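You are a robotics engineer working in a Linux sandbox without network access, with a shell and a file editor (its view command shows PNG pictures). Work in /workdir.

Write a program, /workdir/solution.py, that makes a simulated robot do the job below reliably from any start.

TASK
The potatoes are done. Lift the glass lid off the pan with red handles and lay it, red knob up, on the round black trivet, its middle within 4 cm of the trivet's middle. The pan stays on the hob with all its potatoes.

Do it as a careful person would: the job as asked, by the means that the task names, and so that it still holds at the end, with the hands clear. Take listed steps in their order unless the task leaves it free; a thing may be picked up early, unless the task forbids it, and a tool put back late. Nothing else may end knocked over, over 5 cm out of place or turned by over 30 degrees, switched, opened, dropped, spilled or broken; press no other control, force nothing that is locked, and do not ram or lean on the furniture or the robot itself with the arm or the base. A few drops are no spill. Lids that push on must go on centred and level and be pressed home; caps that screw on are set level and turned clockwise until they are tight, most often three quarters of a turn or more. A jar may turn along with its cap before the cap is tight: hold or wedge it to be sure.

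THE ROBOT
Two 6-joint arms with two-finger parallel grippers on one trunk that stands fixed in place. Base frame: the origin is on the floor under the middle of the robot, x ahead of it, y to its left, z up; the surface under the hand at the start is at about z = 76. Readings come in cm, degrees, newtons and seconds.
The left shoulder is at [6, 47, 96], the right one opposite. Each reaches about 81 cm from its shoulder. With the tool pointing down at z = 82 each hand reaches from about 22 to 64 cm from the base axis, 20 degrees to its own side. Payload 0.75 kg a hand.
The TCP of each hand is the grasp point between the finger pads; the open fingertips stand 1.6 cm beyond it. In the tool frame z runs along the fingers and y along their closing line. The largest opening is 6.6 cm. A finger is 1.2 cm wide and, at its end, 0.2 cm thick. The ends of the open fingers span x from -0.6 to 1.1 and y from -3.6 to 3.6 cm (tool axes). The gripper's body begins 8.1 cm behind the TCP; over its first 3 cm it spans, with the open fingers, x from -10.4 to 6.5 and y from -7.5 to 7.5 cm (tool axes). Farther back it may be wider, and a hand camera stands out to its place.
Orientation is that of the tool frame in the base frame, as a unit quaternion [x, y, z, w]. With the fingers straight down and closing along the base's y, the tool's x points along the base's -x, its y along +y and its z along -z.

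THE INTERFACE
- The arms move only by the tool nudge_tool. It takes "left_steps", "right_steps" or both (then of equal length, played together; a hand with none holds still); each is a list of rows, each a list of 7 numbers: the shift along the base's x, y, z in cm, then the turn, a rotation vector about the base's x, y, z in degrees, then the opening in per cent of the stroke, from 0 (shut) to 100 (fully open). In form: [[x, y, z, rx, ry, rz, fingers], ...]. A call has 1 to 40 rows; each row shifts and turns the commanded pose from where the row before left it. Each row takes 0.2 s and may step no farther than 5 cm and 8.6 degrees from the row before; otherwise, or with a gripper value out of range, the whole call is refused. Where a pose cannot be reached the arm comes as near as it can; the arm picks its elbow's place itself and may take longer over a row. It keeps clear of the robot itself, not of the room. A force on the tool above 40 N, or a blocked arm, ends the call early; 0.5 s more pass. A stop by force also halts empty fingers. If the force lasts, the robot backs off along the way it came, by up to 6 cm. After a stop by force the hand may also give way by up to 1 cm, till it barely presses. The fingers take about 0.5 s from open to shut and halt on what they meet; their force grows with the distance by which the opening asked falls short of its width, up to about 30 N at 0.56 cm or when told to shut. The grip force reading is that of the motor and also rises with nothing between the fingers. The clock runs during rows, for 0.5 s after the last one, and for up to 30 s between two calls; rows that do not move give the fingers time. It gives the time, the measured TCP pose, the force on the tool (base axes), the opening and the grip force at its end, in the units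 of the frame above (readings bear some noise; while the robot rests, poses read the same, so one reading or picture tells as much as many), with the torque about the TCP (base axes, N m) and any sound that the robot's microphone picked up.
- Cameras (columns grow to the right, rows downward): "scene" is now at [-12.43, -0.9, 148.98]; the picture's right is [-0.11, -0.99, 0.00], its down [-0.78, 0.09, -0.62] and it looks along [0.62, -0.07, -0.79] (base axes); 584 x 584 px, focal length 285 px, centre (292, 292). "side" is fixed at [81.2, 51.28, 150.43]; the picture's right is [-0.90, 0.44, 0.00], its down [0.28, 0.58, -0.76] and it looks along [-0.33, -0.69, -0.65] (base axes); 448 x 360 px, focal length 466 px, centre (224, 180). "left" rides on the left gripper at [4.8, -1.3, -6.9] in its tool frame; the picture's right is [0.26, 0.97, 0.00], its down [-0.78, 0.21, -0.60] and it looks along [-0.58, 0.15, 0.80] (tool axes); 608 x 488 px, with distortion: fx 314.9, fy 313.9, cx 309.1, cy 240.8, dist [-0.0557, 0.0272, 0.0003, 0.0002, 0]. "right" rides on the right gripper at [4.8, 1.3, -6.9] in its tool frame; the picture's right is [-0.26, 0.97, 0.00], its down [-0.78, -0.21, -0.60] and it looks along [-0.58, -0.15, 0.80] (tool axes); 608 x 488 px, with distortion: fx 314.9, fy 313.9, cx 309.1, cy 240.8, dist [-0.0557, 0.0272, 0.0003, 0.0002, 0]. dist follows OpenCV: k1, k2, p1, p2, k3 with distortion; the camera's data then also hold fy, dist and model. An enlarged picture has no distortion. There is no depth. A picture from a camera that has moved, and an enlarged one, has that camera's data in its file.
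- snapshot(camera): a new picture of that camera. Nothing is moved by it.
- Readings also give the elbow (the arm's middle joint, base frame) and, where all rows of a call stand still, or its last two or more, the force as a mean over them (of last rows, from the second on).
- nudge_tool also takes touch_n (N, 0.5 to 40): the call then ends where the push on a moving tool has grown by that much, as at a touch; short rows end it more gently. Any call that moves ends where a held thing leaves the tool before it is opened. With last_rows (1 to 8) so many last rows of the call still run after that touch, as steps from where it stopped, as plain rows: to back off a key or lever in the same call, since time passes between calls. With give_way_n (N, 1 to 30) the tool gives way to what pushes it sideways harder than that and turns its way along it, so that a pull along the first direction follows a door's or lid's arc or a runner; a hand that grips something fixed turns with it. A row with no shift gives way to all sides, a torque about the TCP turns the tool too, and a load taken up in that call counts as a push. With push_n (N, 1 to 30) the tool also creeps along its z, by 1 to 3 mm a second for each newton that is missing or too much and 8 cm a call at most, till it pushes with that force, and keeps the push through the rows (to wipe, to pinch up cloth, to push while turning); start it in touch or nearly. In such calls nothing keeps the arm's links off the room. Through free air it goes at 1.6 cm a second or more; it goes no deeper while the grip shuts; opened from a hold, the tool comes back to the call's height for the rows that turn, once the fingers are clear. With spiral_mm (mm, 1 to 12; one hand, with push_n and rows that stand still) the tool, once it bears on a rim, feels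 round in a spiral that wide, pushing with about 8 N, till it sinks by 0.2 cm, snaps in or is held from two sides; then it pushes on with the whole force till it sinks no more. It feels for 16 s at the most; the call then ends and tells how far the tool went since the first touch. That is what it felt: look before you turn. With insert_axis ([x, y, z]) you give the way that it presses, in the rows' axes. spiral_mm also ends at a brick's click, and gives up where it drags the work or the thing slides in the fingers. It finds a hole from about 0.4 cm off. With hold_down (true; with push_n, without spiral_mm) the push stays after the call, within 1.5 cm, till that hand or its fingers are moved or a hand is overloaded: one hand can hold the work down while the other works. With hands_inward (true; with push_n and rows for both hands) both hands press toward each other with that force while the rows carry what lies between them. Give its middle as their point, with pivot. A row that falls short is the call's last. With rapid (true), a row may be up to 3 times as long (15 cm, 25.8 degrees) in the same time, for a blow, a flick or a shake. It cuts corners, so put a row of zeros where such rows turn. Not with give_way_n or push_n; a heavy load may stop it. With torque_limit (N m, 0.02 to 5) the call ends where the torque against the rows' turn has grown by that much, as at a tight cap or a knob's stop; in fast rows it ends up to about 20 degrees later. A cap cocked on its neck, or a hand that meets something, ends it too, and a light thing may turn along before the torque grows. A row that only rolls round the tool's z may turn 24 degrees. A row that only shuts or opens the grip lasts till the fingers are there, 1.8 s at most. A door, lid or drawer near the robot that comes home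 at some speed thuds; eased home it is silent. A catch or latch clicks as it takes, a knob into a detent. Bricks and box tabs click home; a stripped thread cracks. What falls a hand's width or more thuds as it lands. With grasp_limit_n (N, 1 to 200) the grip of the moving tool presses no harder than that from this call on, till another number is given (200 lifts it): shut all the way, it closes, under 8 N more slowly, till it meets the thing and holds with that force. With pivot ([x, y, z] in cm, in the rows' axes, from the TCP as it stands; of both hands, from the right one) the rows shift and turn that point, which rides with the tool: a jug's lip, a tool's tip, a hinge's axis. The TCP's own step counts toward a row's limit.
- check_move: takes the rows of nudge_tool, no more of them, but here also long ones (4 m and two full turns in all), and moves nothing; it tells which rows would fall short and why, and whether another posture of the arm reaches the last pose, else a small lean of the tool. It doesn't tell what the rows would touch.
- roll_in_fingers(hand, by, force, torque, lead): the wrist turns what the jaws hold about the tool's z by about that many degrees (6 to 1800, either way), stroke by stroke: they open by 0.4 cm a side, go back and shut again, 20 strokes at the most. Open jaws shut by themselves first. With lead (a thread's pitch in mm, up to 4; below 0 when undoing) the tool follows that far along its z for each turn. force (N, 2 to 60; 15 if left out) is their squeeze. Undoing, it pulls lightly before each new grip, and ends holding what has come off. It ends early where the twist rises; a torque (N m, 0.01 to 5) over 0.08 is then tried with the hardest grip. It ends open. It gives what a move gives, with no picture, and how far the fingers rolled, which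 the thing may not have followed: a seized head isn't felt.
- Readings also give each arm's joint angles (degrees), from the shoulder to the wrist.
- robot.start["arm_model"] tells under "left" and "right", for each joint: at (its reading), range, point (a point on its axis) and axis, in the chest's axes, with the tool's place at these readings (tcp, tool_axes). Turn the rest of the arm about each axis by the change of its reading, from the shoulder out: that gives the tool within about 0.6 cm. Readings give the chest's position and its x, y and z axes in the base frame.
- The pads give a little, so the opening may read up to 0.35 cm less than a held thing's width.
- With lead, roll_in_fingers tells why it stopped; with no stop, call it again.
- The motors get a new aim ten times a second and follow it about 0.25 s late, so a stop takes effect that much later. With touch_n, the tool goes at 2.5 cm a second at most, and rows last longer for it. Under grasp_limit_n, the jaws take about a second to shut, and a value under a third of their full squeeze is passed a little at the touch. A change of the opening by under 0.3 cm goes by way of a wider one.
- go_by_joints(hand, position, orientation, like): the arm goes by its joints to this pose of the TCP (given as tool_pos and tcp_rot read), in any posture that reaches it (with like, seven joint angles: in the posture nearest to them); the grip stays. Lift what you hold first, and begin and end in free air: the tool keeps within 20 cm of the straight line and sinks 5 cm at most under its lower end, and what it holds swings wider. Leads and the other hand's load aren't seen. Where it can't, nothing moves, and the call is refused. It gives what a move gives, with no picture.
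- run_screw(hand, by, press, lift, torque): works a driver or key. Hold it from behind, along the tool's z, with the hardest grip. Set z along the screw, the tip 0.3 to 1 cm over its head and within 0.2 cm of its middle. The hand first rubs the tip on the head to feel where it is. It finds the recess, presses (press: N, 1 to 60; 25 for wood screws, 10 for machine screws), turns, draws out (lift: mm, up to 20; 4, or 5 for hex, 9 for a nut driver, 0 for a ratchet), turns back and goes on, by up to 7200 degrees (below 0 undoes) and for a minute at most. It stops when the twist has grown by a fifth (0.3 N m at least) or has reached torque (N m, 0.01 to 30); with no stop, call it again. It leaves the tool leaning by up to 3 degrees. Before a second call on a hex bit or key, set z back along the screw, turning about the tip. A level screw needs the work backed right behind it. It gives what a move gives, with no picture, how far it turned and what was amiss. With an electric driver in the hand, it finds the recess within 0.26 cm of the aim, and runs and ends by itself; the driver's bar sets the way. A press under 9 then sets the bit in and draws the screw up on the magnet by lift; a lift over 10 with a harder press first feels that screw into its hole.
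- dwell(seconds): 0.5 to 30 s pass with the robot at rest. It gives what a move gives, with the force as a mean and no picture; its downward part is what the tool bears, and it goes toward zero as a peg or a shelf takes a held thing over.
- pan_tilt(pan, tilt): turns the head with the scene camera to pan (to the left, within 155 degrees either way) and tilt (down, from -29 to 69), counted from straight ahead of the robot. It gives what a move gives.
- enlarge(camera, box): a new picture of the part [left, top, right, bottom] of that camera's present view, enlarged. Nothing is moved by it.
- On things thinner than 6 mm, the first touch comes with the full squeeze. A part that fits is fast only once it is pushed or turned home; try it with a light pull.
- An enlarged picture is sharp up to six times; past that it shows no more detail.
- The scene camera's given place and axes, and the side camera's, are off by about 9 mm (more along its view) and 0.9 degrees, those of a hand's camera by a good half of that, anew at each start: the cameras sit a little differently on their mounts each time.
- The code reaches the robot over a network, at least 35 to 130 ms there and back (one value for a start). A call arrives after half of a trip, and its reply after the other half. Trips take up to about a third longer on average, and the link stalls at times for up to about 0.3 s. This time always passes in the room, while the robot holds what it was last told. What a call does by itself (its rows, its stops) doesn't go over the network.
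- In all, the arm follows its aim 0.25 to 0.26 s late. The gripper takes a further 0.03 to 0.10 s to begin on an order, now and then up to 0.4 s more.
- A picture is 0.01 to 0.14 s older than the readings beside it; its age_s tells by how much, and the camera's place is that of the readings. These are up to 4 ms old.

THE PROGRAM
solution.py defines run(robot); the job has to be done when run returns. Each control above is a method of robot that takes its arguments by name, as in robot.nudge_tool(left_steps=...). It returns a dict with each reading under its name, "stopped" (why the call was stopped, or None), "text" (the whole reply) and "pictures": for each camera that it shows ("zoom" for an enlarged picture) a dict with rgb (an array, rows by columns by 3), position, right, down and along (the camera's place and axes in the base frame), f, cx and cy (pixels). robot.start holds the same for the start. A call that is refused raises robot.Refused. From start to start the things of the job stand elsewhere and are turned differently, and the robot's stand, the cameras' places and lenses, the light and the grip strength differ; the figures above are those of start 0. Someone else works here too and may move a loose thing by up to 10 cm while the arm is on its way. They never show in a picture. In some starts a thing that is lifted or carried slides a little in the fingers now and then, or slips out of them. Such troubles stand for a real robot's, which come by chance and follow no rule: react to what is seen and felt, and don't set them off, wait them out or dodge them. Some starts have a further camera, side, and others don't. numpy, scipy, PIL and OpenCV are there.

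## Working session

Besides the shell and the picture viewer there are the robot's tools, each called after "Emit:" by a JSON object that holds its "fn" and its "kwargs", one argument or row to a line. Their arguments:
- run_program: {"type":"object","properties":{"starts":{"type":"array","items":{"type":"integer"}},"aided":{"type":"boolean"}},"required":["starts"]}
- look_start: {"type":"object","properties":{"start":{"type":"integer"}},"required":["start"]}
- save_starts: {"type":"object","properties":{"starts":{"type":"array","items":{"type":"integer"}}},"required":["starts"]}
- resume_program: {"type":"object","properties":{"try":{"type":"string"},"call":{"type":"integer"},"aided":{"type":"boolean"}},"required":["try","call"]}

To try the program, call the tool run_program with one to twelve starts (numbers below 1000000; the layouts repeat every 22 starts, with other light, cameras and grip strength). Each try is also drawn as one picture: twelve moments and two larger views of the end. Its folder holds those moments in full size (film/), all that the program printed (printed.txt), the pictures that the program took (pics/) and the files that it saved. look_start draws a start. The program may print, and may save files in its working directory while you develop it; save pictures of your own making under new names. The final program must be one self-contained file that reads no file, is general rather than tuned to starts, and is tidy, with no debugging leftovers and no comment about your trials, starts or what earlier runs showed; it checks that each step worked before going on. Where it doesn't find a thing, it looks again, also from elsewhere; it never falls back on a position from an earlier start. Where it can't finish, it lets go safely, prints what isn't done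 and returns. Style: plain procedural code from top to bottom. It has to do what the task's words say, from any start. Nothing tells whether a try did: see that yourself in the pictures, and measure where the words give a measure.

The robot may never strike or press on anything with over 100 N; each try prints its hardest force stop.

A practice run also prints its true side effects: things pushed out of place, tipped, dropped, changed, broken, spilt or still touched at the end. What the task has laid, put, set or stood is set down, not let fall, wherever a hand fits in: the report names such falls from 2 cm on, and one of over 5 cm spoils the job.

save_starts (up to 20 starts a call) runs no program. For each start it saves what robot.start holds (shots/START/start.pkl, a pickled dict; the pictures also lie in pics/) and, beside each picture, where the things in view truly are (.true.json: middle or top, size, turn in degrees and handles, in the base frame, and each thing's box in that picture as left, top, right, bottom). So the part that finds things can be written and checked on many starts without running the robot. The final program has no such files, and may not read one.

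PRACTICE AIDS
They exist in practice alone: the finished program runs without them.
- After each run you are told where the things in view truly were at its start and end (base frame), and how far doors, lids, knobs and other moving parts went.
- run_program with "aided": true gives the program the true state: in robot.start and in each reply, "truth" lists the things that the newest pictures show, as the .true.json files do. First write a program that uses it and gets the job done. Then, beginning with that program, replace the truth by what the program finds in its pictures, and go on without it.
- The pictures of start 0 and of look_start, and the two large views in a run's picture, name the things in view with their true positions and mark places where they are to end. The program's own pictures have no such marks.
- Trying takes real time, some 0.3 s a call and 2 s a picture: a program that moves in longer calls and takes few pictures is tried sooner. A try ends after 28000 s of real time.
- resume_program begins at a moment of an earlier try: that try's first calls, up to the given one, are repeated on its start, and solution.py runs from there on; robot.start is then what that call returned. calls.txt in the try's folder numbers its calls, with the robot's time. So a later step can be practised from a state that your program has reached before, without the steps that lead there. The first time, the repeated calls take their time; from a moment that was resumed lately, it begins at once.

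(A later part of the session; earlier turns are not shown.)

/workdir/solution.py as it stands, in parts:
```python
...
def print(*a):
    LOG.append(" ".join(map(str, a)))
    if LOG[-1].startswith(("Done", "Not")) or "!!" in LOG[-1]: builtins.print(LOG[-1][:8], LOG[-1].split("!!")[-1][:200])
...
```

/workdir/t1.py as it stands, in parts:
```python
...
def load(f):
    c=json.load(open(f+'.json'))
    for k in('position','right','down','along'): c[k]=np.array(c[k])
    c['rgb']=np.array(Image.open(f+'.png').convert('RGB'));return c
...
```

```bash
cd /workdir; ls runs runs/007_start0; cat runs/007_start0/log.txt
```

```text
runs:
003_start0
004_start0
005_start0
006_start0
006_start1
006_start2
006_start3
006_start4
006_start5
006_start6
006_start7
007_start0

runs/007_start0:
calls.txt
film
film.png
log.txt
pics
printed.txt
solution.py
4.2 l by [-6.08 40.68  6.14] at [31.82, 57.81, 106.49] F [-10.4, -4.7, -9.4] w 6.6 0.1 q [-24 -14 104   1  91 -72] [('glass ', [69.7, -9.7, 93.0], 0), ('trivet', [29.5, -0.1, 76.9], 0)]   
8.4 r by [ -6.21 -41.1    8.29] at [32.0, -57.63, 106.46] F [-9.4, 5.2, -8.2] w 6.61 0.1 q [-23 -14 104   1  91 -72] [('glass ', [69.7, -9.7, 93.0], 0), ('trivet', [29.5, -0.1, 76.9], 0)]   
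      knob fits [(array([-10.23,   0.99, 151.82]), array([ 0.04, -0.01,  1.  ]), 0.0), (array([ 69.04, -10.85,  95.14]), array([0.03, 0.01, 1.  ]), np.float64(1.0)), (array([ 68.83, -10.82,  95.29]), array([0.03, 0.01, 1.  ]), np.float64(1.0))]
      trivet [28.46 -0.59 77.4 ] 0.81 0.89
      trivet [28.52 -0.68 77.4 ] 0.85 0.91
      laid? [ 69.04 -10.85  95.14] [ 59.36 -12.69   5.2 ] [0.03 0.01 1.  ]
      deck 16.899999999999984 hob 17.88044357215839
15.5 r by [26.57 37.49 -4.32] at [58.41, -20.67, 101.64] F [-15.3, -5.4, 1.5] w 6.61 0.1 q [  16   20   96   90   35 -106] [('glass ', [69.7, -9.7, 93.0], 0), ('trivet', [29.5, -0.1, 76.9], 0)]   
      calibration [184.9  229.13 397.16 179.07] [0.33 0.67 0.43] [-0.03 -0.15  0.03  0.13]
      knob fits [(array([70.82, -9.78, 95.87]), array([ 0.07, -0.02,  1.  ]), np.float64(0.98)), (array([70.81, -9.8 , 95.88]), array([ 0.08, -0.02,  1.  ]), np.float64(0.97))]
      in tool [-0.47 -3.39 17.15] [-0.94 -0.06 -0.33]
      pitch 21 stretch 50.355333791068226
19.1 r by [ 6.61  5.98 -1.73] at [65.08, -14.63, 99.77] F [-16.0, -7.8, 2.7] w 6.61 0.1 q [ 23  34  77  86  20 -91] [('glass ', [69.7, -9.7, 93.0], 0), ('trivet', [29.5, -0.1, 76.9], 0)]   
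      knob fits [(array([70.36, -9.94, 95.88]), array([ 0.07, -0.03,  1.  ]), np.float64(0.97)), (array([70.34, -9.96, 95.89]), array([ 0.07, -0.03,  1.  ]), np.float64(0.97)), (array([ 56.23, -17.55, 100.  ]), array([0., 0., 1.]), 0.0)]
      in tool [ 1.1  -0.4   7.97] [-0.94 -0.02 -0.33]
      pitch 24 stretch 53.37758232026207
21.4 r by [ 2.07  1.93 -1.3 ] at [67.17, -12.73, 98.34] F [-17.4, -8.5, 3.1] w 6.61 0.1 q [ 25  40  67  65  18 -68] [('glass ', [69.7, -9.7, 93.0], 0), ('trivet', [29.5, -0.1, 76.9], 0)]   
      knob fits [(array([70.32, -9.95, 95.95]), array([ 0.  , -0.07,  1.  ]), np.float64(0.91)), (array([70.29, -9.96, 95.9 ]), array([ 0.07, -0.03,  1.  ]), np.float64(0.96))]
      in tool [ 0.55 -0.13  4.8 ] [-0.93 -0.   -0.37]
      pitch 24 stretch 55.24773838783058
23.5 r by [ 1.65  1.5  -1.17] at [68.96, -11.37, 97.16] F [-19.7, -8.4, 3.8] w 6.61 0.1 q [ 26  46  59  55  18 -56] [('glass ', [69.7, -9.7, 93.0], 0), ('trivet', [29.5, -0.1, 76.9], 0)]   
      knob fits [(array([70.3 , -9.99, 95.93]), array([ 0.06, -0.04,  1.  ]), np.float64(0.96)), (array([70.3 , -9.98, 95.93]), array([ 0.06, -0.04,  1.  ]), np.float64(0.97))]
      in tool [0.34 0.13 2.26] [-0.92  0.   -0.39]
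      pitch 24 stretch 56.83196540181035
25.7 r by [ 1.25  1.3  -1.01] at [70.12, -9.98, 96.02] F [-21.2, -8.7, 3.8] w 6.61 0.1 q [ 26  50  52  46  18 -47] [('glass ', [69.7, -9.7, 93.0], 0), ('trivet', [29.5, -0.1, 76.9], 0)]   
      knob fits [(array([ 70.23, -10.04,  96.04]), array([-0.02, -0.07,  1.  ]), np.float64(0.88)), (array([ 70.24, -10.04,  96.  ]), array([ 0.01, -0.06,  1.  ]), np.float64(0.88))]
      in tool [-0.05 -0.12  0.03] [-0.89  0.02 -0.46]
27.6 r by [0. 0. 0.] at [70.15, -9.93, 95.99] F [-12.6, -3.8, 4.2] w 4.8 30.0 q [ 26  51  51  46  18 -47] [('glass ', [69.7, -9.6, 93.0], 0), ('trivet', [29.5, -0.1, 76.9], 0)]   
      knob fits [(array([70.17, -9.94, 96.02]), array([-0.01, -0.06,  1.  ]), np.float64(0.85)), (array([70.18, -9.95, 96.01]), array([-0.  , -0.06,  1.  ]), np.float64(0.86))]
      in tool [-0.03 -0.03  0.  ] [-0.9   0.02 -0.44]
      spot offset [2.1 0.  0. ] room 1.1699631106192605
30.4 r by [-0.83 -0.48  5.  ] at [69.59, -10.34, 96.54] F [7.4, 2.2, -11.7] w 4.82 30.0 q [ 26  49  51  37  22 -38] [('glass ', [69.3, -10.0, 93.5], 2), ('trivet', [29.5, -0.1, 76.9], 0)]   
32.6 r by [-0.27 -0.07  4.45] at [69.52, -10.04, 97.43] F [24.6, 11.6, -20.5] w 4.82 29.6 q [ 26  49  50  38  23 -37] [('glass ', [69.2, -9.6, 94.4], 4), ('trivet', [29.5, -0.1, 76.9], 0)]   
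34.0 r by [-0.2  -0.37  3.56] at [69.5, -9.99, 97.71] F [-10.7, -3.9, -1.9] w 4.82 29.2 q [ 26  49  49  38  24 -37] [('glass ', [69.2, -9.5, 94.7], 4), ('trivet', [29.5, -0.1, 76.9], 0)] !! stopped in row 5 (right hand): the force on the tool passed its limit at 40 N (the readings are from after the stop); the commanded pose is now the measured one ['stopped in row 5 (right hand): the force on the tool passed its limit at 40 N (the readings are from after the stop); the commanded pose is now the measured one']
35.9 r by [-0.18 -0.42  3.28] at [69.52, -10.19, 97.02] F [24.7, 11.0, -10.6] w 4.82 29.0 q [ 26  49  51  38  23 -38] [('glass ', [69.2, -9.8, 94.0], 4), ('trivet', [29.5, -0.1, 76.9], 0)]   
37.2 r by [-0.2  -0.22  3.97] at [69.5, -10.22, 96.99] F [-6.2, -1.9, -0.5] w 4.82 29.6 q [ 26  49  51  38  23 -38] [('glass ', [69.1, -9.8, 94.0], 4), ('trivet', [29.5, -0.1, 76.9], 0)] !! stopped in row 4 (right hand): the force on the tool passed its limit at 40 N (the readings are from after the stop); the commanded pose is now the measured one ['stopped in row 4 (right hand): the force on the tool passed its limit at 40 N (the readings are from after the stop); the commanded pose is now the measured one']
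38.8 r by [0. 0. 0.] at [69.57, -10.29, 97.03] F [0.6, -1.1, -0.9] w 6.59 0.1 q [ 26  49  51  37  22 -37] [('glass ', [69.4, -9.7, 93.0], 0), ('trivet', [29.5, -0.1, 76.9], 0)]   
41.2 r by [-0.39 -0.22  5.  ] at [69.34, -10.23, 99.32] F [2.5, 4.3, -8.5] w 6.59 0.1 q [ 26  47  50  36  24 -36] [('glass ', [69.4, -9.7, 93.0], 0), ('trivet', [29.5, -0.1, 76.9], 0)]   
43.0 r by [-0.16 -0.28  2.71] at [69.33, -10.51, 102.34] F [14.8, 6.1, -5.6] w 6.59 0.1 q [ 26  45  50  37  24 -36] [('glass ', [69.4, -9.7, 93.0], 0), ('trivet', [29.5, -0.1, 76.9], 0)]   
45.8 r by [-3.75 -3.31  2.  ] at [65.78, -13.68, 105.34] F [22.6, 10.4, -0.8] w 6.59 0.0 q [ 24  33  66  53  24 -54] [('glass ', [69.4, -9.7, 93.0], 0), ('trivet', [29.5, -0.1, 76.9], 0)]   
51.0 r by [-33.78 -44.32   0.66] at [31.97, -58.44, 108.78] F [13.7, -5.0, 6.4] w 6.59 0.0 q [-26 -14 100   3  94 -76] [('glass ', [69.4, -9.7, 93.0], 0), ('trivet', [29.5, -0.1, 76.9], 0)]   
      knob fits [(array([ 37.1 , -17.26, 109.71]), array([0.02, 0.06, 1.  ]), np.float64(0.55)), (array([ 37.03, -17.24, 109.76]), array([0.02, 0.06, 1.  ]), np.float64(0.55))]
      knob fits [(array([ 46.43,   3.43, 107.58]), array([-0.08,  0.08,  0.99]), np.float64(0.6)), (array([ 46.99,   3.48, 107.16]), array([-0.11,  0.06,  0.99]), np.float64(0.58)), (array([ 68.63, -10.9 ,  95.18]), array([0.03, 0.  , 1.  ]), np.float64(1.0))]
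      knob fits [(array([ 68.69, -10.91,  95.11]), array([0.03, 0.01, 1.  ]), np.float64(1.0)), (array([ 68.66, -10.91,  95.14]), array([0.03, 0.01, 1.  ]), np.float64(1.0))]
      trivet [28.46 -0.59 77.4 ] 0.81 0.89
      trivet [28.52 -0.68 77.4 ] 0.84 0.91
      laid? [ 68.69 -10.91  95.11] [ 58.87 -12.75   5.2 ] [0.03 0.01 1.  ]
58.5 r by [26.3  38.18 -6.67] at [57.51, -20.39, 102.01] F [-14.4, -6.2, 1.3] w 6.59 0.1 q [  16   18   98   92   34 -107] [('glass ', [69.4, -9.7, 93.0], 0), ('trivet', [29.5, -0.1, 76.9], 0)]   
      knob fits [(array([70.36, -9.92, 95.85]), array([ 0.08, -0.01,  1.  ]), np.float64(0.98)), (array([70.42, -9.87, 95.84]), array([ 0.08, -0.01,  1.  ]), np.float64(0.98))]
      in tool [ 0.04 -3.88 17.25] [-0.95 -0.07 -0.32]
      pitch 24 stretch 50.78702472628489
62.3 r by [ 7.21  5.63 -1.72] at [64.91, -14.86, 100.18] F [-16.3, -8.9, 1.7] w 6.59 0.0 q [ 23  33  75  72  21 -76] [('glass ', [69.4, -9.7, 93.0], 0), ('trivet', [29.5, -0.1, 76.9], 0)]   
      knob fits [(array([69.96, -9.98, 95.87]), array([ 0.09, -0.01,  1.  ]), np.float64(0.96)), (array([69.96, -9.99, 95.87]), array([ 0.09, -0.01,  1.  ]), np.float64(0.96)), (array([ 55.98, -17.92, 100.99]), array([-0.01, -0.01,  1.  ]), 0.0)]
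      in tool [ 1.09 -0.18  8.16] [-0.94 -0.   -0.35]
      pitch 25 stretch 53.29403915333729
64.9 r by [ 1.88  2.12 -1.65] at [66.8, -12.71, 98.38] F [-18.4, -8.1, 3.3] w 6.59 0.1 q [ 25  40  67  59  20 -62] [('glass ', [69.4, -9.7, 93.0], 0), ('trivet', [29.5, -0.1, 76.9], 0)]   
      knob fits [(array([69.91, -9.98, 95.87]), array([ 0.08, -0.02,  1.  ]), np.float64(0.96)), (array([69.92, -9.98, 95.87]), array([ 0.08, -0.02,  1.  ]), np.float64(0.96)), (array([ 57.7 , -15.64,  99.43]), array([-0.01, -0.02,  1.  ]), 0.0)]
      in tool [ 0.49 -0.19  4.81] [-0.92 -0.01 -0.38]
      pitch 25 stretch 55.14470559667658
67.1 r by [ 1.66  1.45 -1.21] at [68.52, -11.33, 97.18] F [-15.0, -6.9, 5.1] w 6.59 0.1 q [ 26  45  60  52  19 -54] [('glass ', [69.4, -9.7, 93.0], 0), ('trivet', [29.5, -0.1, 76.9], 0)]   
      knob fits [(array([ 69.86, -10.02,  95.92]), array([ 0.05, -0.04,  1.  ]), np.float64(0.98)), (array([ 69.86, -10.02,  95.92]), array([ 0.05, -0.04,  1.  ]), np.float64(0.98))]
      in tool [0.35 0.05 2.23] [-0.91  0.   -0.41]
      pitch 25 stretch 56.64993487835889
69.6 r by [ 1.26  1.22 -1.04] at [69.77, -10.07, 96.06] F [-17.9, -8.3, 2.9] w 6.59 0.1 q [ 27  50  52  44  19 -44] [('glass ', [69.4, -9.7, 93.0], 0), ('trivet', [29.5, -0.1, 76.9], 0)]   
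      knob fits [(array([ 69.83, -10.06,  96.01]), array([-0.02, -0.06,  1.  ]), np.float64(0.9)), (array([ 69.83, -10.06,  96.01]), array([-0.02, -0.06,  1.  ]), np.float64(0.9))]
      in tool [ 0.02 -0.03  0.06] [-0.88  0.02 -0.47]
71.8 r by [0. 0. 0.] at [69.86, -9.98, 96.07] F [-2.9, -1.3, 4.2] w 4.8 29.8 q [ 27  50  52  44  18 -45] [('glass ', [69.4, -9.7, 93.0], 0), ('trivet', [29.5, -0.1, 76.9], 0)]   
      knob fits [(array([ 69.84, -10.02,  96.03]), array([-0.01, -0.06,  1.  ]), np.float64(0.83)), (array([ 69.84, -10.02,  96.03]), array([-0.01, -0.06,  1.  ]), np.float64(0.83))]
      in tool [ 0.05 -0.02 -0.01] [-0.89  0.02 -0.46]
      spot offset [2.1 0.  0. ] room 1.1691534467376599
74.7 r by [-0.96 -0.56  5.  ] at [69.01, -10.29, 96.11] F [27.1, 11.1, -13.2] w 4.8 29.8 q [ 27  49  52  37  23 -38] [('glass ', [68.6, -10.0, 93.1], 0), ('trivet', [29.5, -0.1, 76.9], 0)]   
77.3 r by [-0.11 -0.25  4.96] at [69.1, -10.24, 97.38] F [-3.7, -0.3, -1.2] w 4.8 29.2 q [ 26  48  50  35  26 -35] [('glass ', [68.6, -10.0, 94.3], 1), ('trivet', [29.5, -0.1, 76.9], 0)] !! stopped in row 9 (right hand): the force on the tool passed its limit at 40 N (the readings are from after the stop); the commanded pose is now the measured one ['stopped in row 9 (right hand): the force on the tool passed its limit at 40 N (the readings are from after the stop); the commanded pose is now the measured one']
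79.3 r by [-0.2  -0.3   3.69] at [69.02, -10.35, 96.5] F [29.1, 12.1, -12.2] w 4.8 29.4 q [ 26  48  52  37  24 -38] [('glass ', [68.5, -10.1, 93.4], 1), ('trivet', [29.5, -0.1, 76.9], 0)]   
80.2 r by [-0.12 -0.19  4.57] at [68.95, -10.34, 96.39] F [-2.7, -0.3, -1.1] w 4.8 29.6 q [ 26  48  52  38  24 -38] [('glass ', [68.5, -10.1, 93.3], 1), ('trivet', [29.5, -0.1, 76.9], 0)] !! stopped in row 3 (right hand): the force on the tool passed its limit at 40 N (the readings are from after the stop); the commanded pose is now the measured one ['stopped in row 3 (right hand): the force on the tool passed its limit at 40 N (the readings are from after the stop); the commanded pose is now the measured one']
82.6 r by [-0.05 -0.2   4.68] at [69.06, -10.47, 96.39] F [1.6, 0.1, -15.0] w 4.8 30.6 q [ 26  48  52  37  24 -37] [('glass ', [68.6, -10.2, 93.3], 1), ('trivet', [29.5, -0.1, 76.9], 0)]   
84.2 r by [0. 0. 0.] at [69.08, -10.38, 98.88] F [9.8, 4.3, -5.0] w 6.57 0.1 q [ 26  47  52  38  23 -38] [('glass ', [68.6, -10.1, 93.0], 0), ('trivet', [29.5, -0.1, 76.9], 0)]   
86.6 r by [-0.86 -0.5   5.  ] at [68.55, -10.67, 103.48] F [0.0, 0.3, -9.2] w 6.57 0.1 q [ 26  43  50  34  27 -34] [('glass ', [68.6, -10.1, 93.0], 0), ('trivet', [29.5, -0.1, 76.9], 0)]   
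89.4 r by [-3.71 -3.35  2.  ] at [65.04, -13.96, 106.76] F [23.4, 10.7, -0.2] w 6.57 0.0 q [ 24  31  66  48  26 -50] [('glass ', [68.6, -10.1, 93.0], 0), ('trivet', [29.5, -0.1, 76.9], 0)]   
94.6 r by [-33.04 -44.04  -0.76] at [31.9, -58.51, 108.68] F [12.0, -5.4, 5.0] w 6.57 0.1 q [-26 -14 100   3  94 -76] [('glass ', [68.6, -10.1, 93.0], 0), ('trivet', [29.5, -0.1, 76.9], 0)]   
      knob fits [(array([-10.74,   1.37, 152.13]), array([0.04, 0.01, 1.  ]), 0.0), (array([ 67.84, -11.29,  95.17]), array([0.03, 0.01, 1.  ]), np.float64(1.0)), (array([ 67.74, -11.27,  95.24]), array([0.03, 0.01, 1.  ]), np.float64(1.0))]
      trivet [28.46 -0.59 77.4 ] 0.81 0.89
      trivet [28.52 -0.68 77.4 ] 0.84 0.91
      laid? [ 67.84 -11.29  95.17] [ 57.94 -13.23   5.2 ] [0.03 0.01 1.  ]
101.2 r by [25.64 37.74 -6.51] at [56.92, -20.78, 102.11] F [-14.1, -4.5, 0.6] w 6.57 0.2 q [  16   17  100   92   35 -108] [('glass ', [68.6, -10.1, 93.0], 0), ('trivet', [29.5, -0.1, 76.9], 0)]   
      knob fits [(array([ 69.63, -10.29,  95.82]), array([ 0.08, -0.02,  1.  ]), np.float64(0.98)), (array([ 69.67, -10.24,  95.81]), array([ 0.08, -0.02,  1.  ]), np.float64(0.98)), (array([ 48.92, -25.31, 102.2 ]), array([0.02, 0.02, 1.  ]), 0.0)]
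      in tool [ 0.2  -3.94 17.19] [-0.94 -0.07 -0.32]
      pitch 28 stretch 51.3268778175209
105.7 r by [ 7.31  5.76 -1.35] at [64.35, -15.18, 100.52] F [-18.4, -7.2, 0.1] w 6.57 0.1 q [ 23  32  74  56  24 -61] [('glass ', [68.6, -10.1, 93.0], 0), ('trivet', [29.5, -0.1, 76.9], 0)]   
      knob fits [(array([ 69.12, -10.24,  95.84]), array([ 0.09, -0.01,  1.  ]), np.float64(1.0)), (array([ 69.14, -10.23,  95.84]), array([ 0.08, -0.01,  1.  ]), np.float64(1.0)), (array([68.17, -1.77, 95.88]), array([0.11, 0.26, 0.96]), np.float64(0.67))]
      in tool [ 0.9  -0.03  8.26] [-0.91 -0.01 -0.42]
      pitch 29 stretch 53.597459098879234
108.4 r by [ 1.76  2.24 -1.73] at [65.97, -12.86, 98.6] F [-18.5, -9.9, 1.6] w 6.57 0.0 q [ 25  38  66  47  23 -50] [('glass ', [68.6, -10.1, 93.0], 0), ('trivet', [29.5, -0.1, 76.9], 0)]   
      knob fits [(array([ 69.09, -10.37,  95.85]), array([ 0.08, -0.02,  1.  ]), np.float64(1.0)), (array([ 69.09, -10.37,  95.85]), array([ 0.08, -0.02,  1.  ]), np.float64(1.0)), (array([ 58.67, -18.61, 100.5 ]), array([ 0.02, -0.9 ,  0.43]), 0.0)]
      in tool [ 0.45 -0.4   4.81] [-0.9  -0.01 -0.44]
      pitch 29 stretch 55.2432599860259
111.0 r by [ 1.74  1.25 -1.32] at [67.85, -11.69, 97.38] F [-22.7, -9.6, -0.3] w 6.57 0.0 q [ 26  44  59  40  23 -42] [('glass ', [68.6, -10.1, 93.0], 0), ('trivet', [29.5, -0.1, 76.9], 0)]   
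      knob fits [(array([ 69.08, -10.36,  95.83]), array([ 0.08, -0.03,  1.  ]), np.float64(0.99)), (array([ 69.08, -10.36,  95.83]), array([ 0.08, -0.03,  1.  ]), np.float64(0.99)), (array([ 58.54, -14.59,  98.94]), array([-0.02, -0.02,  1.  ]), 0.0)]
< truncated lines 120-133 >
...F [2.4, 2.2, -0.4] w 4.77 30.0 q [ 26  47  51  30  29 -31] [('glass ', [67.9, -10.6, 94.0], 1), ('trivet', [29.5, -0.1, 76.9], 0)] !! stopped in row 8 (right hand): the force on the tool passed its limit at 40 N (the readings are from after the stop); the commanded pose is now the measured one ['stopped in row 8 (right hand): the force on the tool passed its limit at 40 N (the readings are from after the stop); the commanded pose is now the measured one']
129.8 r by [0. 0. 0.] at [68.38, -10.76, 96.93] F [-3.5, -0.5, -0.2] w 6.57 0.1 q [ 26  47  51  30  29 -31] [('glass ', [67.9, -10.4, 93.0], 0), ('trivet', [29.5, -0.1, 76.9], 0)]   
132.1 r by [-0.32 -0.18  5.  ] at [68.27, -10.95, 99.4] F [-1.5, 0.7, -7.6] w 6.57 0.1 q [ 26  45  50  29  30 -30] [('glass ', [67.9, -10.4, 93.0], 0), ('trivet', [29.5, -0.1, 76.9], 0)]   
133.7 r by [-0.21  0.01  2.53] at [68.16, -10.77, 102.03] F [12.5, 7.2, -4.4] w 6.57 0.1 q [ 26  44  50  30  30 -31] [('glass ', [67.9, -10.4, 93.0], 0), ('trivet', [29.5, -0.1, 76.9], 0)]   
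136.5 r by [-3.69 -3.38  2.  ] at [64.72, -13.96, 105.09] F [22.8, 10.9, -0.7] w 6.57 0.1 q [ 24  32  66  42  29 -44] [('glass ', [67.9, -10.4, 93.0], 0), ('trivet', [29.5, -0.1, 76.9], 0)]   
141.7 r by [-32.72 -44.04   0.91] at [31.96, -58.46, 108.7] F [12.6, -4.7, 4.9] w 6.57 0.0 q [-26 -14 100   3  94 -76] [('glass ', [67.9, -10.4, 93.0], 0), ('trivet', [29.5, -0.1, 76.9], 0)]   
      knob fits [(array([ 44.68,   3.07, 107.79]), array([-0.05,  0.06,  1.  ]), np.float64(0.56)), (array([ 45.29,   3.11, 107.36]), array([-0.05,  0.04,  1.  ]), np.float64(0.55)), (array([ 67.44, -11.57,  94.96]), array([0.02, 0.02, 1.  ]), np.float64(1.0))]
      trivet [28.46 -0.59 77.4 ] 0.81 0.89
      trivet [28.52 -0.68 77.4 ] 0.84 0.91
      laid? [ 67.44 -11.57  94.96] [ 57.06 -13.53   5.2 ] [0.02 0.02 1.  ]
148.6 r by [25.23 37.35 -6.7 ] at [56.48, -21.21, 101.93] F [-14.0, -5.8, 1.1] w 6.57 0.1 q [  15   17  101   92   36 -109] [('glass ', [67.9, -10.4, 93.0], 0), ('trivet', [29.5, -0.1, 76.9], 0)]   
      knob fits [(array([ 68.84, -10.59,  95.87]), array([ 0.08, -0.01,  1.  ]), np.float64(0.97)), (array([ 68.85, -10.58,  95.87]), array([ 0.09, -0.  ,  1.  ]), np.float64(0.97))]
      in tool [ 0.01 -3.68 17.  ] [-0.95 -0.07 -0.32]
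      pitch 31 stretch 51.662624051084464
152.3 r by [ 7.19  5.98 -0.75] at [63.81, -15.33, 101.01] F [-19.6, -8.3, -2.2] w 6.57 0.0 q [ 23  32  72  48  28 -53] [('glass ', [67.9, -10.4, 93.0], 0), ('trivet', [29.5, -0.1, 76.9], 0)]   
      knob fits [(array([ 54.82, -18.78, 102.84]), array([-0.01, -0.02,  1.  ]), 0.0), (array([ 68.36, -10.49,  95.83]), array([ 0.07, -0.02,  1.  ]), np.float64(0.96)), (array([ 68.36, -10.5 ,  95.83]), array([ 0.07, -0.02,  1.  ]), np.float64(0.96))]
      in tool [ 1.01 -0.05  8.36] [-0.87 -0.01 -0.49]
      pitch 33 stretch 54.08737120570806
154.9 r by [ 1.71  2.23 -1.96] at [65.47, -13.04, 98.94] F [-21.2, -9.7, -1.5] w 6.57 0.0 q [ 25  38  64  37  27 -40] [('glass ', [67.9, -10.4, 93.0], 0), ('trivet', [29.5, -0.1, 76.9], 0)]   
      knob fits [(array([ 68.36, -10.53,  95.79]), array([ 0.1 , -0.  ,  0.99]), np.float64(1.0)), (array([ 68.36, -10.53,  95.79]), array([ 0.1 , -0.  ,  0.99]), np.float64(1.0)), (array([ 56.17, -16.59, 101.07]), array([-0.05, -0.17,  0.98]), 0.0)]
      in tool [ 0.55 -0.24  4.92] [-0.88 -0.01 -0.48]
      pitch 33 stretch 55.62181808435363
157.2 r by [ 1.6   1.32 -1.58] at [67.0, -11.73, 97.15] F [-22.3, -10.3, -0.2] w 6.57 0.0 q [ 26  43  57  33  28 -35] [('glass ', [67.9, -10.4, 93.0], 0), ('trivet', [29.5, -0.1, 76.9], 0)]   
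      knob fits [(array([ 68.31, -10.64,  95.84]), array([ 0.07, -0.03,  1.  ]), np.float64(0.99)), (array([ 68.31, -10.64,  95.84]), array([ 0.07, -0.03,  1.  ]), np.float64(0.99)), (array([ 57.65, -14.9 ,  99.32]), array([-0.03, -0.06,  1.  ]), 0.0)]
      in tool [ 0.15 -0.13  2.14] [-0.85 -0.   -0.52]
      pitch 33 stretch 56.8421190253436
159.5 r by [ 1.25  1.02 -1.07] at [68.4, -10.68, 96.2] F [-25.4, -11.6, -1.5] w 6.57 0.1 q [ 26  48  51  29  28 -31] [('glass ', [67.9, -10.4, 93.0], 0), ('trivet', [29.5, -0.1, 76.9], 0)]   
      knob fits [(array([ 68.33, -10.69,  95.88]), array([ 0.06, -0.03,  1.  ]), np.float64(0.9)), (array([ 68.33, -10.69,  95.88]), array([ 0.06, -0.03,  1.  ]), np.float64(0.9))]
      in tool [0.3  0.02 0.12] [-0.85 -0.01 -0.52]
161.5 r by [0. 0. 0.] at [68.4, -10.64, 96.2] F [-18.7, -8.9, -0.7] w 4.79 30.1 q [ 27  48  51  29  28 -31] [('glass ', [67.9, -10.5, 93.0], 0), ('trivet', [29.5, -0.1, 76.9], 0)]   
      knob fits [(array([ 68.35, -10.7 ,  95.88]), array([ 0.04, -0.02,  1.  ]), np.float64(0.82)), (array([ 68.34, -10.7 ,  95.88]), array([ 0.04, -0.02,  1.  ]), np.float64(0.82))]
      in tool [ 0.31 -0.03  0.11] [-0.85  0.01 -0.53]
      spot offset [2.1 0.  0. ] room 1.1661479626466225
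164.5 r by [-1.14 -0.66  5.  ] at [67.43, -10.99, 96.28] F [20.7, 10.0, -11.8] w 4.79 30.2 q [ 27  47  51  25  33 -27] [('glass ', [66.9, -10.9, 93.1], 0), ('trivet', [29.5, -0.1, 76.9], 0)]   
166.8 r by [-0.17 -0.31  4.92] at [67.39, -11.06, 96.95] F [0.7, 0.2, -1.2] w 4.8 30.2 q [ 26  47  49  26  35 -26] [('glass ', [66.8, -10.9, 93.8], 2), ('trivet', [29.5, -0.1, 76.9], 0)] !! stopped in row 9 (right hand): the force on the tool passed its limit at 40 N (the readings are from after the stop); the commanded pose is now the measured one ['stopped in row 9 (right hand): the force on the tool passed its limit at 40 N (the readings are from after the stop); the commanded pose is now the measured one']
169.4 r by [-0.13 -0.24  4.25] at [67.33, -11.09, 96.55] F [-10.5, -5.6, -2.4] w 4.8 29.6 q [ 26  47  50  26  34 -28] [('glass ', [66.8, -11.0, 93.4], 1), ('trivet', [29.5, -0.1, 76.9], 0)] !! stopped in row 8 (right hand): the force on the tool passed its limit at 40 N (the readings are from after the stop); the commanded pose is now the measured one ['stopped in row 8 (right hand): the force on the tool passed its limit at 40 N (the readings are from after the stop); the commanded pose is now the measured one']
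171.6 r by [-0.07 -0.21  4.65] at [67.37, -11.08, 96.71] F [2.3, 1.7, -15.5] w 4.8 30.0 q [ 26  47  50  26  34 -27] [('glass ', [66.8, -11.0, 93.5], 1), ('trivet', [29.5, -0.1, 76.9], 0)]   
173.7 r by [-0.11 -0.22  4.49] at [67.61, -11.04, 97.48] F [3.0, 2.3, 0.2] w 4.8 29.6 q [ 26  47  49  26  34 -27] [('glass ', [67.2, -10.9, 94.3], 2), ('trivet', [29.5, -0.1, 76.9], 0)] !! stopped in row 8 (right hand): the force on the tool passed its limit at 40 N (the readings are from after the stop); the commanded pose is now the measured one ['stopped in row 8 (right hand): the force on the tool passed its limit at 40 N (the readings are from after the stop); the commanded pose is now the measured one']
175.5 r by [0. 0. 0.] at [67.51, -11.05, 97.11] F [7.0, 3.6, 3.4] w 6.58 0.0 q [ 26  47  50  26  34 -28] [('glass ', [67.0, -10.9, 93.0], 0), ('trivet', [29.5, -0.1, 76.9], 0)]   
177.9 r by [-0.38 -0.22  5.  ] at [67.47, -11.28, 99.67] F [0.2, -0.4, -9.0] w 6.58 0.1 q [ 26  45  49  24  35 -26] [('glass ', [67.0, -10.9, 93.0], 0), ('trivet', [29.5, -0.1, 76.9], 0)]   
179.5 r by [-0.34  0.01  2.44] at [67.27, -11.16, 102.13] F [0.4, 1.0, -9.4] w 6.58 0.0 q [ 26  43  48  25  35 -26] [('glass ', [67.0, -10.9, 93.0], 0), ('trivet', [29.5, -0.1, 76.9], 0)]   
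182.5 r by [-3.64 -3.43  2.  ] at [63.76, -14.31, 105.38] F [23.8, 11.8, 0.9] w 6.58 0.1 q [ 24  31  64  37  34 -40] [('glass ', [67.0, -10.9, 93.0], 0), ('trivet', [29.5, -0.1, 76.9], 0)]   
187.7 r by [-31.76 -43.69   0.62] at [31.98, -58.35, 108.58] F [12.9, -5.3, 5.3] w 6.58 0.0 q [-26 -14 100   3  94 -76] [('glass ', [67.0, -10.9, 93.0], 0), ('trivet', [29.5, -0.1, 76.9], 0)]   
      knob fits [(array([ 36.45, -18.35, 109.24]), array([-0.01,  0.06,  1.  ]), np.float64(0.56)), (array([ 36.67, -18.46, 109.1 ]), array([0.  , 0.03, 1.  ]), np.float64(0.55))]
      knob fits [(array([ 66.06, -11.98,  95.32]), array([0.04, 0.01, 1.  ]), np.float64(1.0)), (array([ 66.24, -12.01,  95.17]), array([0.01, 0.01, 1.  ]), np.float64(1.0))]
      trivet [28.46 -0.59 77.4 ] 0.81 0.89
      trivet [28.52 -0.68 77.4 ] 0.84 0.91
      laid? [ 66.06 -11.98  95.32] [ 56.01 -14.13   5.2 ] [0.04 0.01 1.  ]
194.4 r by [24.04 36.62 -6.26] at [55.19, -21.93, 102.35] F [-13.5, -4.5, 1.3] w 6.58 0.1 q [  14   15  103   91   38 -108] [('glass ', [67.0, -10.9, 93.0], 0), ('trivet', [29.5, -0.1, 76.9], 0)]   
      knob fits [(array([ 67.97, -11.02,  95.87]), array([ 0.08, -0.01,  1.  ]), np.float64(0.98)), (array([ 68.02, -10.98,  95.86]), array([ 0.08, -0.01,  1.  ]), np.float64(0.98)), (array([ 47.95, -25.27, 100.25]), array([-0., -0.,  1.]), 0.0)]
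      in tool [ 0.21 -4.39 17.46] [-0.95 -0.07 -0.32]
      pitch 35 stretch 52.31807944496401
198.5 r by [ 7.9   6.42 -0.69] at [63.37, -15.63, 101.34] F [-19.1, -9.1, -3.2] w 6.58 0.1 q [ 23  31  70  39  32 -45] [('glass ', [67.0, -10.9, 93.0], 0), ('trivet', [29.5, -0.1, 76.9], 0)]   
      knob fits [(array([68.12, -0.13, 92.65]), array([0.12, 0.2 , 0.97]), np.float64(0.63)), (array([ 67.39, -10.97,  95.91]), array([ 0.06, -0.03,  1.  ]), np.float64(0.95)), (array([ 67.38, -10.97,  95.91]), array([ 0.06, -0.03,  1.  ]), np.float64(0.95))]
      in tool [0.96 0.18 8.15] [-0.83 -0.   -0.56]
      pitch 37 stretch 54.44631343829177
200.8 r by [ 1.35  2.15 -1.95] at [64.68, -13.45, 99.35] F [-22.4, -10.1, -2.9] w 6.58 0.0 q [ 25  37  62  30  33 -35] [('glass ', [67.0, -10.9, 93.0], 0), ('trivet', [29.5, -0.1, 76.9], 0)]   
      knob fits [(array([69.22,  2.24, 91.56]), array([0.11, 0.28, 0.95]), np.float64(0.38)), (array([ 67.41, -10.97,  95.76]), array([ 0.07, -0.02,  1.  ]), np.float64(1.0)), (array([ 67.41, -10.97,  95.76]), array([ 0.07, -0.02,  1.  ]), np.float64(1.0))]
      in tool [ 0.63 -0.25  5.1 ] [-0.82 -0.   -0.57]
      pitch 37 stretch 55.79214514667396
203.0 r by [ 1.52  1.33 -1.91] at [66.16, -12.15, 97.33] F [-23.0, -12.2, -1.8] w 6.58 0.1 q [ 26  42  56  27  33 -30] [('glass ', [67.0, -10.9, 93.0], 0), ('trivet', [29.5, -0.1, 76.9], 0)]   
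      knob fits [(array([ 67.45, -11.05,  95.82]), array([ 0.08, -0.02,  1.  ]), np.float64(1.0)), (array([ 67.45, -11.05,  95.82]), array([ 0.08, -0.02,  1.  ]), np.float64(1.0)), (array([ 60.43, -17.34, 100.1 ]), array([-0., -0.,  1.]), 0.0)]
      in tool [ 0.16 -0.12  2.27] [-0.82 -0.01 -0.57]
      pitch 37 stretch 56.96558516839631
205.2 r by [ 1.25  1.04 -1.27] at [67.5, -11.09, 96.07] F [-26.7, -13.3, -1.8] w 6.58 0.1 q [ 27  47  51  25  33 -28] [('glass ', [67.0, -10.9, 93.0], 0), ('trivet', [29.5, -0.1, 76.9], 0)]   
      knob fits [(array([ 67.43, -11.09,  95.85]), array([ 0.07, -0.02,  1.  ]), np.float64(0.95)), (array([ 67.43, -11.09,  95.85]), array([ 0.07, -0.02,  1.  ]), np.float64(0.95)), (array([ 58.13, -14.44,  98.52]), array([0.  , 0.01, 1.  ]), 0.0)]
      in tool [0.21 0.04 0.09] [-0.83 -0.   -0.56]
207.2 r by [0. 0. 0.] at [67.5, -11.04, 96.03] F [-18.8, -9.0, -0.4] w 4.8 29.7 q [ 27  47  51  24  33 -26] [('glass ', [67.0, -10.9, 93.0], 0), ('trivet', [29.5, -0.1, 76.9], 0)]   
      knob fits [(array([ 67.46, -11.1 ,  95.85]), array([ 0.06, -0.02,  1.  ]), np.float64(0.92)), (array([ 67.45, -11.1 ,  95.86]), array([ 0.05, -0.02,  1.  ]), np.float64(0.9))]
      in tool [ 0.18 -0.03  0.05] [-0.82  0.   -0.57]
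      spot offset [2.1 0.  0. ] room 1.1670147101151933
209.9 r by [-1.25 -0.73  5.  ] at [66.36, -11.42, 96.14] F [6.2, 3.8, -13.7] w 4.79 29.3 q [ 27  46  50  23  38 -26] [('glass ', [65.9, -11.4, 93.1], 0), ('trivet', [29.5, -0.1, 76.9], 0)]   
212.4 r by [-0.11 -0.35  4.89] at [66.54, -11.47, 97.08] F [-8.7, -4.3, -2.8] w 4.79 29.9 q [ 26  46  49  23  39 -24] [('glass ', [66.1, -11.3, 94.1], 2), ('trivet', [29.5, -0.1, 76.9], 0)] !! stopped in row 9 (right hand): the force on the tool passed its limit at 40 N (the readings are from after the stop); the commanded pose is now the measured one ['stopped in row 9 (right hand): the force on the tool passed its limit at 40 N (the readings are from after the stop); the commanded pose is now the measured one']
214.5 r by [-0.29 -0.3   3.95] at [66.4, -11.57, 96.41] F [-2.4, -0.6, -1.8] w 4.79 29.5 q [ 26  46  50  23  39 -25] [('glass ', [65.9, -11.5, 93.4], 1), ('trivet', [29.5, -0.1, 76.9], 0)] !! stopped in row 7 (right hand): the force on the tool passed its limit at 40 N (the readings are from after the stop); the commanded pose is now the measured one ['stopped in row 7 (right hand): the force on the tool passed its limit at 40 N (the readings are from after the stop); the commanded pose is now the measured one']
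216.7 r by [-0.15 -0.2   4.62] at [66.33, -11.55, 96.32] F [21.7, 11.0, -11.9] w 4.79 29.7 q [ 26  46  50  22  39 -25] [('glass ', [65.9, -11.4, 93.3], 1), ('trivet', [29.5, -0.1, 76.9], 0)]   
218.0 r by [-0.08 -0.22  4.71] at [66.33, -11.56, 96.41] F [-2.8, -1.5, -1.4] w 4.79 30.0 q [ 26  46  50  23  39 -25] [('glass ', [65.9, -11.4, 93.4], 1), ('trivet', [29.5, -0.1, 76.9], 0)] !! stopped in row 4 (right hand): the force on the tool passed its limit at 40 N (the readings are from after the stop); the commanded pose is now the measured one ['stopped in row 4 (right hand): the force on the tool passed its limit at 40 N (the readings are from after the stop); the commanded pose is now the measured one']
219.6 r by [0. 0. 0.] at [66.36, -11.55, 96.43] F [1.2, -0.4, 1.7] w 6.57 0.1 q [ 26  46  50  23  39 -25] [('glass ', [65.9, -11.4, 93.0], 0), ('trivet', [29.5, -0.1, 76.9], 0)]   
222.0 r by [-0.19 -0.11  5.  ] at [66.33, -11.52, 98.92] F [-0.6, 0.1, -9.0] w 6.57 0.0 q [ 26  44  50  22  39 -25] [('glass ', [65.9, -11.4, 93.0], 0), ('trivet', [29.5, -0.1, 76.9], 0)]   
223.6 r by [-0.16 -0.14  2.51] at [66.29, -11.58, 101.67] F [11.4, 6.2, -4.0] w 6.57 0.0 q [ 26  42  49  23  39 -25] [('glass ', [65.9, -11.4, 93.0], 0), ('trivet', [29.5, -0.1, 76.9], 0)]   
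226.3 r by [-3.59 -3.48  2.  ] at [62.94, -14.9, 104.61] F [23.3, 11.4, 1.4] w 6.57 0.1 q [ 23  31  64  33  39 -38] [('glass ', [65.9, -11.4, 93.0], 0), ('trivet', [29.5, -0.1, 76.9], 0)]   
231.5 r by [-30.94 -43.1    1.39] at [32.08, -58.27, 108.54] F [12.6, -5.0, 4.5] w 6.57 0.1 q [-25 -14 100   2  94 -75] [('glass ', [65.9, -11.4, 93.0], 0), ('trivet', [29.5, -0.1, 76.9], 0)]   
      knob fits [(array([ 42.32,   2.5 , 108.33]), array([-0.09,  0.07,  0.99]), np.float64(0.58)), (array([ 42.25,   2.5 , 108.39]), array([-0.09,  0.07,  0.99]), np.float64(0.6))]
      knob fits [(array([ 13.07,  -5.32, 128.17]), array([0.28, 0.02, 0.96]), np.float64(0.42)), (array([ 37.14, -19.16, 108.28]), array([-0.07,  0.07,  1.  ]), np.float64(0.57)), (array([ 37.21, -19.24, 108.39]), array([-0.09, -0.11,  0.99]), np.float64(0.44)), (array([ 65.21, -12.46,  95.16]), array([0.03, 0.01, 1.  ]), np.float64(1.0))]
      trivet [28.45 -0.59 77.4 ] 0.8 0.89
      trivet [28.51 -0.68 77.4 ] 0.84 0.91
      laid? [ 65.21 -12.46  95.16] [ 54.66 -14.67   5.2 ] [0.03 0.01 1.  ]
Not done: the lid does not lie on the trivet.
```

View /workdir/runs/007_start0/film.png

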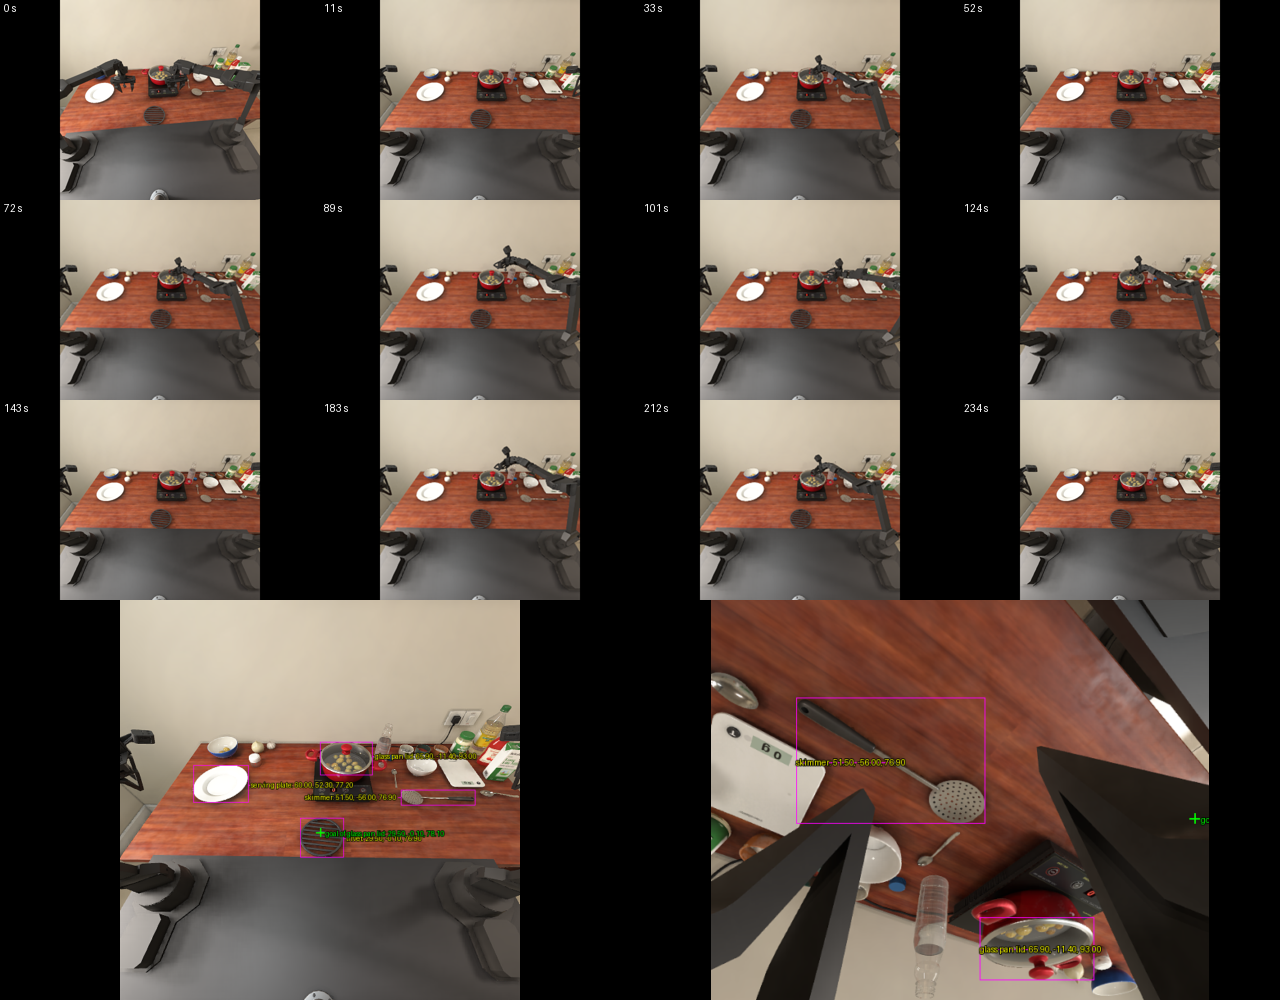

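```bash
cd /workdir; head -40 runs/007_start0/calls.txt | cut -c1-200; ls runs/007_start0/pics | head -40; cat ik.py; python3 -c "
import pickle
s=pickle.load(open('shots/0/start.pkl','rb'))
print(s.keys()); print(s['arm_model']['right']); print(s['text'])"; cat shots/0/pics/*scene.true.json | head -80
```

```text
1 4.2 s nudge_tool
2 8.4 s nudge_tool
3 9.5 s pan_tilt
4 9.6 s snapshot
5 9.7 s enlarge
6 10.8 s enlarge
7 10.9 s snapshot
8 15.5 s nudge_tool
9 15.6 s snapshot
10 15.7 s snapshot
11 19.1 s nudge_tool
12 19.1 s snapshot
13 21.4 s nudge_tool
14 21.4 s snapshot
15 23.5 s nudge_tool
16 23.6 s snapshot
17 25.7 s nudge_tool
18 25.8 s snapshot
19 27.6 s nudge_tool
20 27.7 s snapshot
21 30.4 s nudge_tool
22 32.6 s nudge_tool
23 34.0 s nudge_tool
24 35.9 s nudge_tool
25 37.2 s nudge_tool
26 38.8 s nudge_tool
27 41.2 s nudge_tool
28 43.0 s nudge_tool
29 45.8 s nudge_tool
30 51.0 s nudge_tool
31 52.0 s pan_tilt
32 52.1 s snapshot
33 52.2 s enlarge
34 52.6 s enlarge
35 53.4 s enlarge
36 53.8 s enlarge
37 58.5 s nudge_tool
38 58.5 s snapshot
39 62.3 s nudge_tool
40 62.4 s snapshot
000_left.json
000_left.png
000_right.json
000_right.png
000_scene.json
000_scene.png
000_side.json
000_side.png
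005_scene.json
005_scene.png
006_zoom.json
006_zoom.png
007_zoom.json
007_zoom.png
008_scene.json
008_scene.png
010_right.json
010_right.png
011_right.json
011_right.png
014_right.json
014_right.png
016_right.json
016_right.png
018_right.json
018_right.png
021_right.json
021_right.png
023_right.json
023_right.png
039_scene.json
039_scene.png
040_zoom.json
040_zoom.png
041_zoom.json
041_zoom.png
042_zoom.json
042_zoom.png
043_zoom.json
043_zoom.png
import numpy as np
from scipy.spatial.transform import Rotation as Rot
def ik(D,z,pitch,swing):
    R=Rot.from_euler('ZY',[swing,90+pitch],degrees=True);W=np.array([D,0,z-96])-20*R.apply([0,0,1])
    az=np.arctan2(W[1],W[0]);h=np.hypot(*W[:2]);d=np.linalg.norm(W)
    a=np.arccos(min(1,(d*d+30**2-30.58**2)/(2*d*30)));el=np.arctan2(W[2],h)-a
    b=np.arccos(min(1,(d*d+30.58**2-30**2)/(2*d*30.58)));up=np.arctan2(W[2],h)+b
    F=Rot.from_euler('ZY',[az,np.pi/2-el]);e=(F.inv()*R).as_euler('ZYZ',degrees=True)
    return dict(d=round(d,1),h=round(h,1),up=round(np.degrees(up)),bend=round(np.degrees(a+b)),j=e.round())
if __name__=='__main__':
    for pitch in(20,30,45):
        for D,z in((78,96),(76,96),(73,99),(68,100),(60,100),(52,95),(52,83),(42,83),(35,83),(28,83)):
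            print(pitch,D,z,*[(s,ik(D,z,pitch,s)['d'],ik(D,z,pitch,s)['j'].astype(int).tolist()) for s in((0,8,15) if D>65 else (20,35,50,65))])
dict_keys(['stopped', 'text', 'clock', 'left_tool_pos', 'left_tcp_rot', 'left_wrist_force', 'left_ft_torque', 'left_grip_width', 'left_finger_force', 'left_joint angles', 'left_elbow', 'right_tool_pos', 'right_tcp_rot', 'right_wrist_force', 'right_ft_torque', 'right_grip_width', 'right_finger_force', 'right_joint angles', 'right_elbow', 'chest position', 'chest axes', 'head pan, tilt', 'pictures', 'arm_model'])
{'at': [43.07, 17.68, 0.0, 82.07, 0.0, 80.96, 42.93], 'range': [[-175.0, 175.0], [-104.0, 70.0], [0.0, 0.0], [2.0, 178.0], [-175.0, 175.0], [-105.0, 126.0], [-175.0, 175.0]], 'point': [[6.0, -47.0, -4.81], [6.0, -47.0, 0.0], [6.0, -47.0, 0.0], [16.8, -36.9, 26.77], [31.2, -23.44, 23.39], [38.4, -16.71, 21.69], [38.31, -16.8, 11.22]], 'axis': [[0.0, 0.0, 1.0], [-0.6828, 0.7306, 0.0], [0.0, 0.0, 0.0], [-0.6828, 0.7306, 0.0], [0.72, 0.673, -0.1693], [-0.6828, 0.7306, 0.0001], [-0.0091, -0.0084, -0.9999]], 'slides': [False, False, False, False, False, False, False], 'tcp': [38.23, -16.88, 1.72], 'tool_axes': [[-1.0, -0.0015, 0.0084], [-0.0016, 1.0, -0.0084], [-0.0083, -0.0084, -0.9999]]}
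clock: 0.0
left_tool_pos: [38.08, 17.32, 99.86]
left_tcp_rot: [0.001, 1.0, 0.004, -0.005]
left_wrist_force: [1.1, 0.4, 0.4]
left_ft_torque: [0.02, 0.04, 0.0]
left_grip_width: 6.6
left_finger_force: 0.1
left_joint angles: [42.8, 16.3, 0.0, 79.9, 0.1, 84.6, 42.6]
left_elbow: [16.49, 37.63, 123.05]
right_tool_pos: [38.21, -16.9, 97.71]
right_tcp_rot: [-0.001, 1.0, -0.004, -0.004]
right_wrist_force: [-0.4, -0.4, -0.1]
right_ft_torque: [0.01, 0.01, -0.05]
right_grip_width: 6.61
right_finger_force: 0.2
right_joint angles: [43.1, 17.7, 0.0, 82.1, 0.0, 81.0, 42.9]
right_elbow: [16.66, -37.01, 122.59]
chest position: [-0.0, 0.01, 95.99]
chest axes: [[1.0, -0.0002, 0.0], [0.0002, 1.0, 0.0], [0.0, 0.0, 1.0]]
head pan, tilt: [-6.2, 51.8]
{"time_s": 0.0, "things": [{"name": "glass pan lid", "centre": [69.7, -9.7, 93.0], "size": [25.1, 25.1, 7.2], "yaw": -90.0, "tilt": 0, "foot_top_z": [89.5, 96.6], "handles": [[69.7, -9.7, 95.7]], "box": [258, 190, 330, 235]}, {"name": "trivet", "centre": [29.5, -0.1, 76.9], "size": [18.0, 18.0, 1.8], "yaw": -97.0, "tilt": 0, "foot_top_z": [76.0, 77.8], "box": [244, 309, 307, 365]}, {"name": "hob power key", "centre": [51.3, -19.3, 82.2], "handles": [[51.3, -19.3, 82.3]], "moves": "slides", "axis": [0.0, 0.0, -1.0], "now": -0.0, "shut_open": [0.0, 0.2]}, {"name": "more heat key", "centre": [51.4, -11.0, 82.2], "handles": [[51.4, -11.0, 82.3]], "moves": "slides", "axis": [0.0, 0.0, -1.0], "now": -0.0, "shut_open": [0.0, 0.2]}, {"name": "less heat key", "centre": [51.5, 0.0, 82.2], "handles": [[51.5, 0.0, 82.3]], "moves": "slides", "axis": [0.0, 0.0, -1.0], "now": -0.0, "shut_open": [0.0, 0.2]}, {"name": "induction hob", "centre": [65.0, -9.9, 79.1], "size": [27.9, 35.6, 6.2], "yaw": -90.0, "tilt": 0, "foot_top_z": [76.0, 82.2], "box": [257, 215, 346,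 286]}, {"name": "two-handled pan", "centre": [69.7, -9.7, 86.2], "size": [40.7, 24.7, 8.0], "yaw": -107.0, "tilt": 0, "foot_top_z": [82.2, 90.2], "handles": [[63.9, -28.0, 89.2], [75.5, 8.7, 89.2]], "box": [238, 201, 354, 249]}, {"name": "teaspoon", "centre": [65.5, -39.0, 76.7], "size": [14.0, 2.9, 1.4], "yaw": -6.0, "tilt": 0, "foot_top_z": [76.0, 77.4], "handles": [[63.6, -38.8, 76.7]], "box": [371, 231, 379, 258]}, {"name": "clear water bottle", "centre": [77.2, -32.2, 88.1], "size": [7.0, 7.0, 24.3], "yaw": -90.0, "tilt": 0, "foot_top_z": [76.0, 100.3], "box": [348, 165, 366, 224]}]}
```

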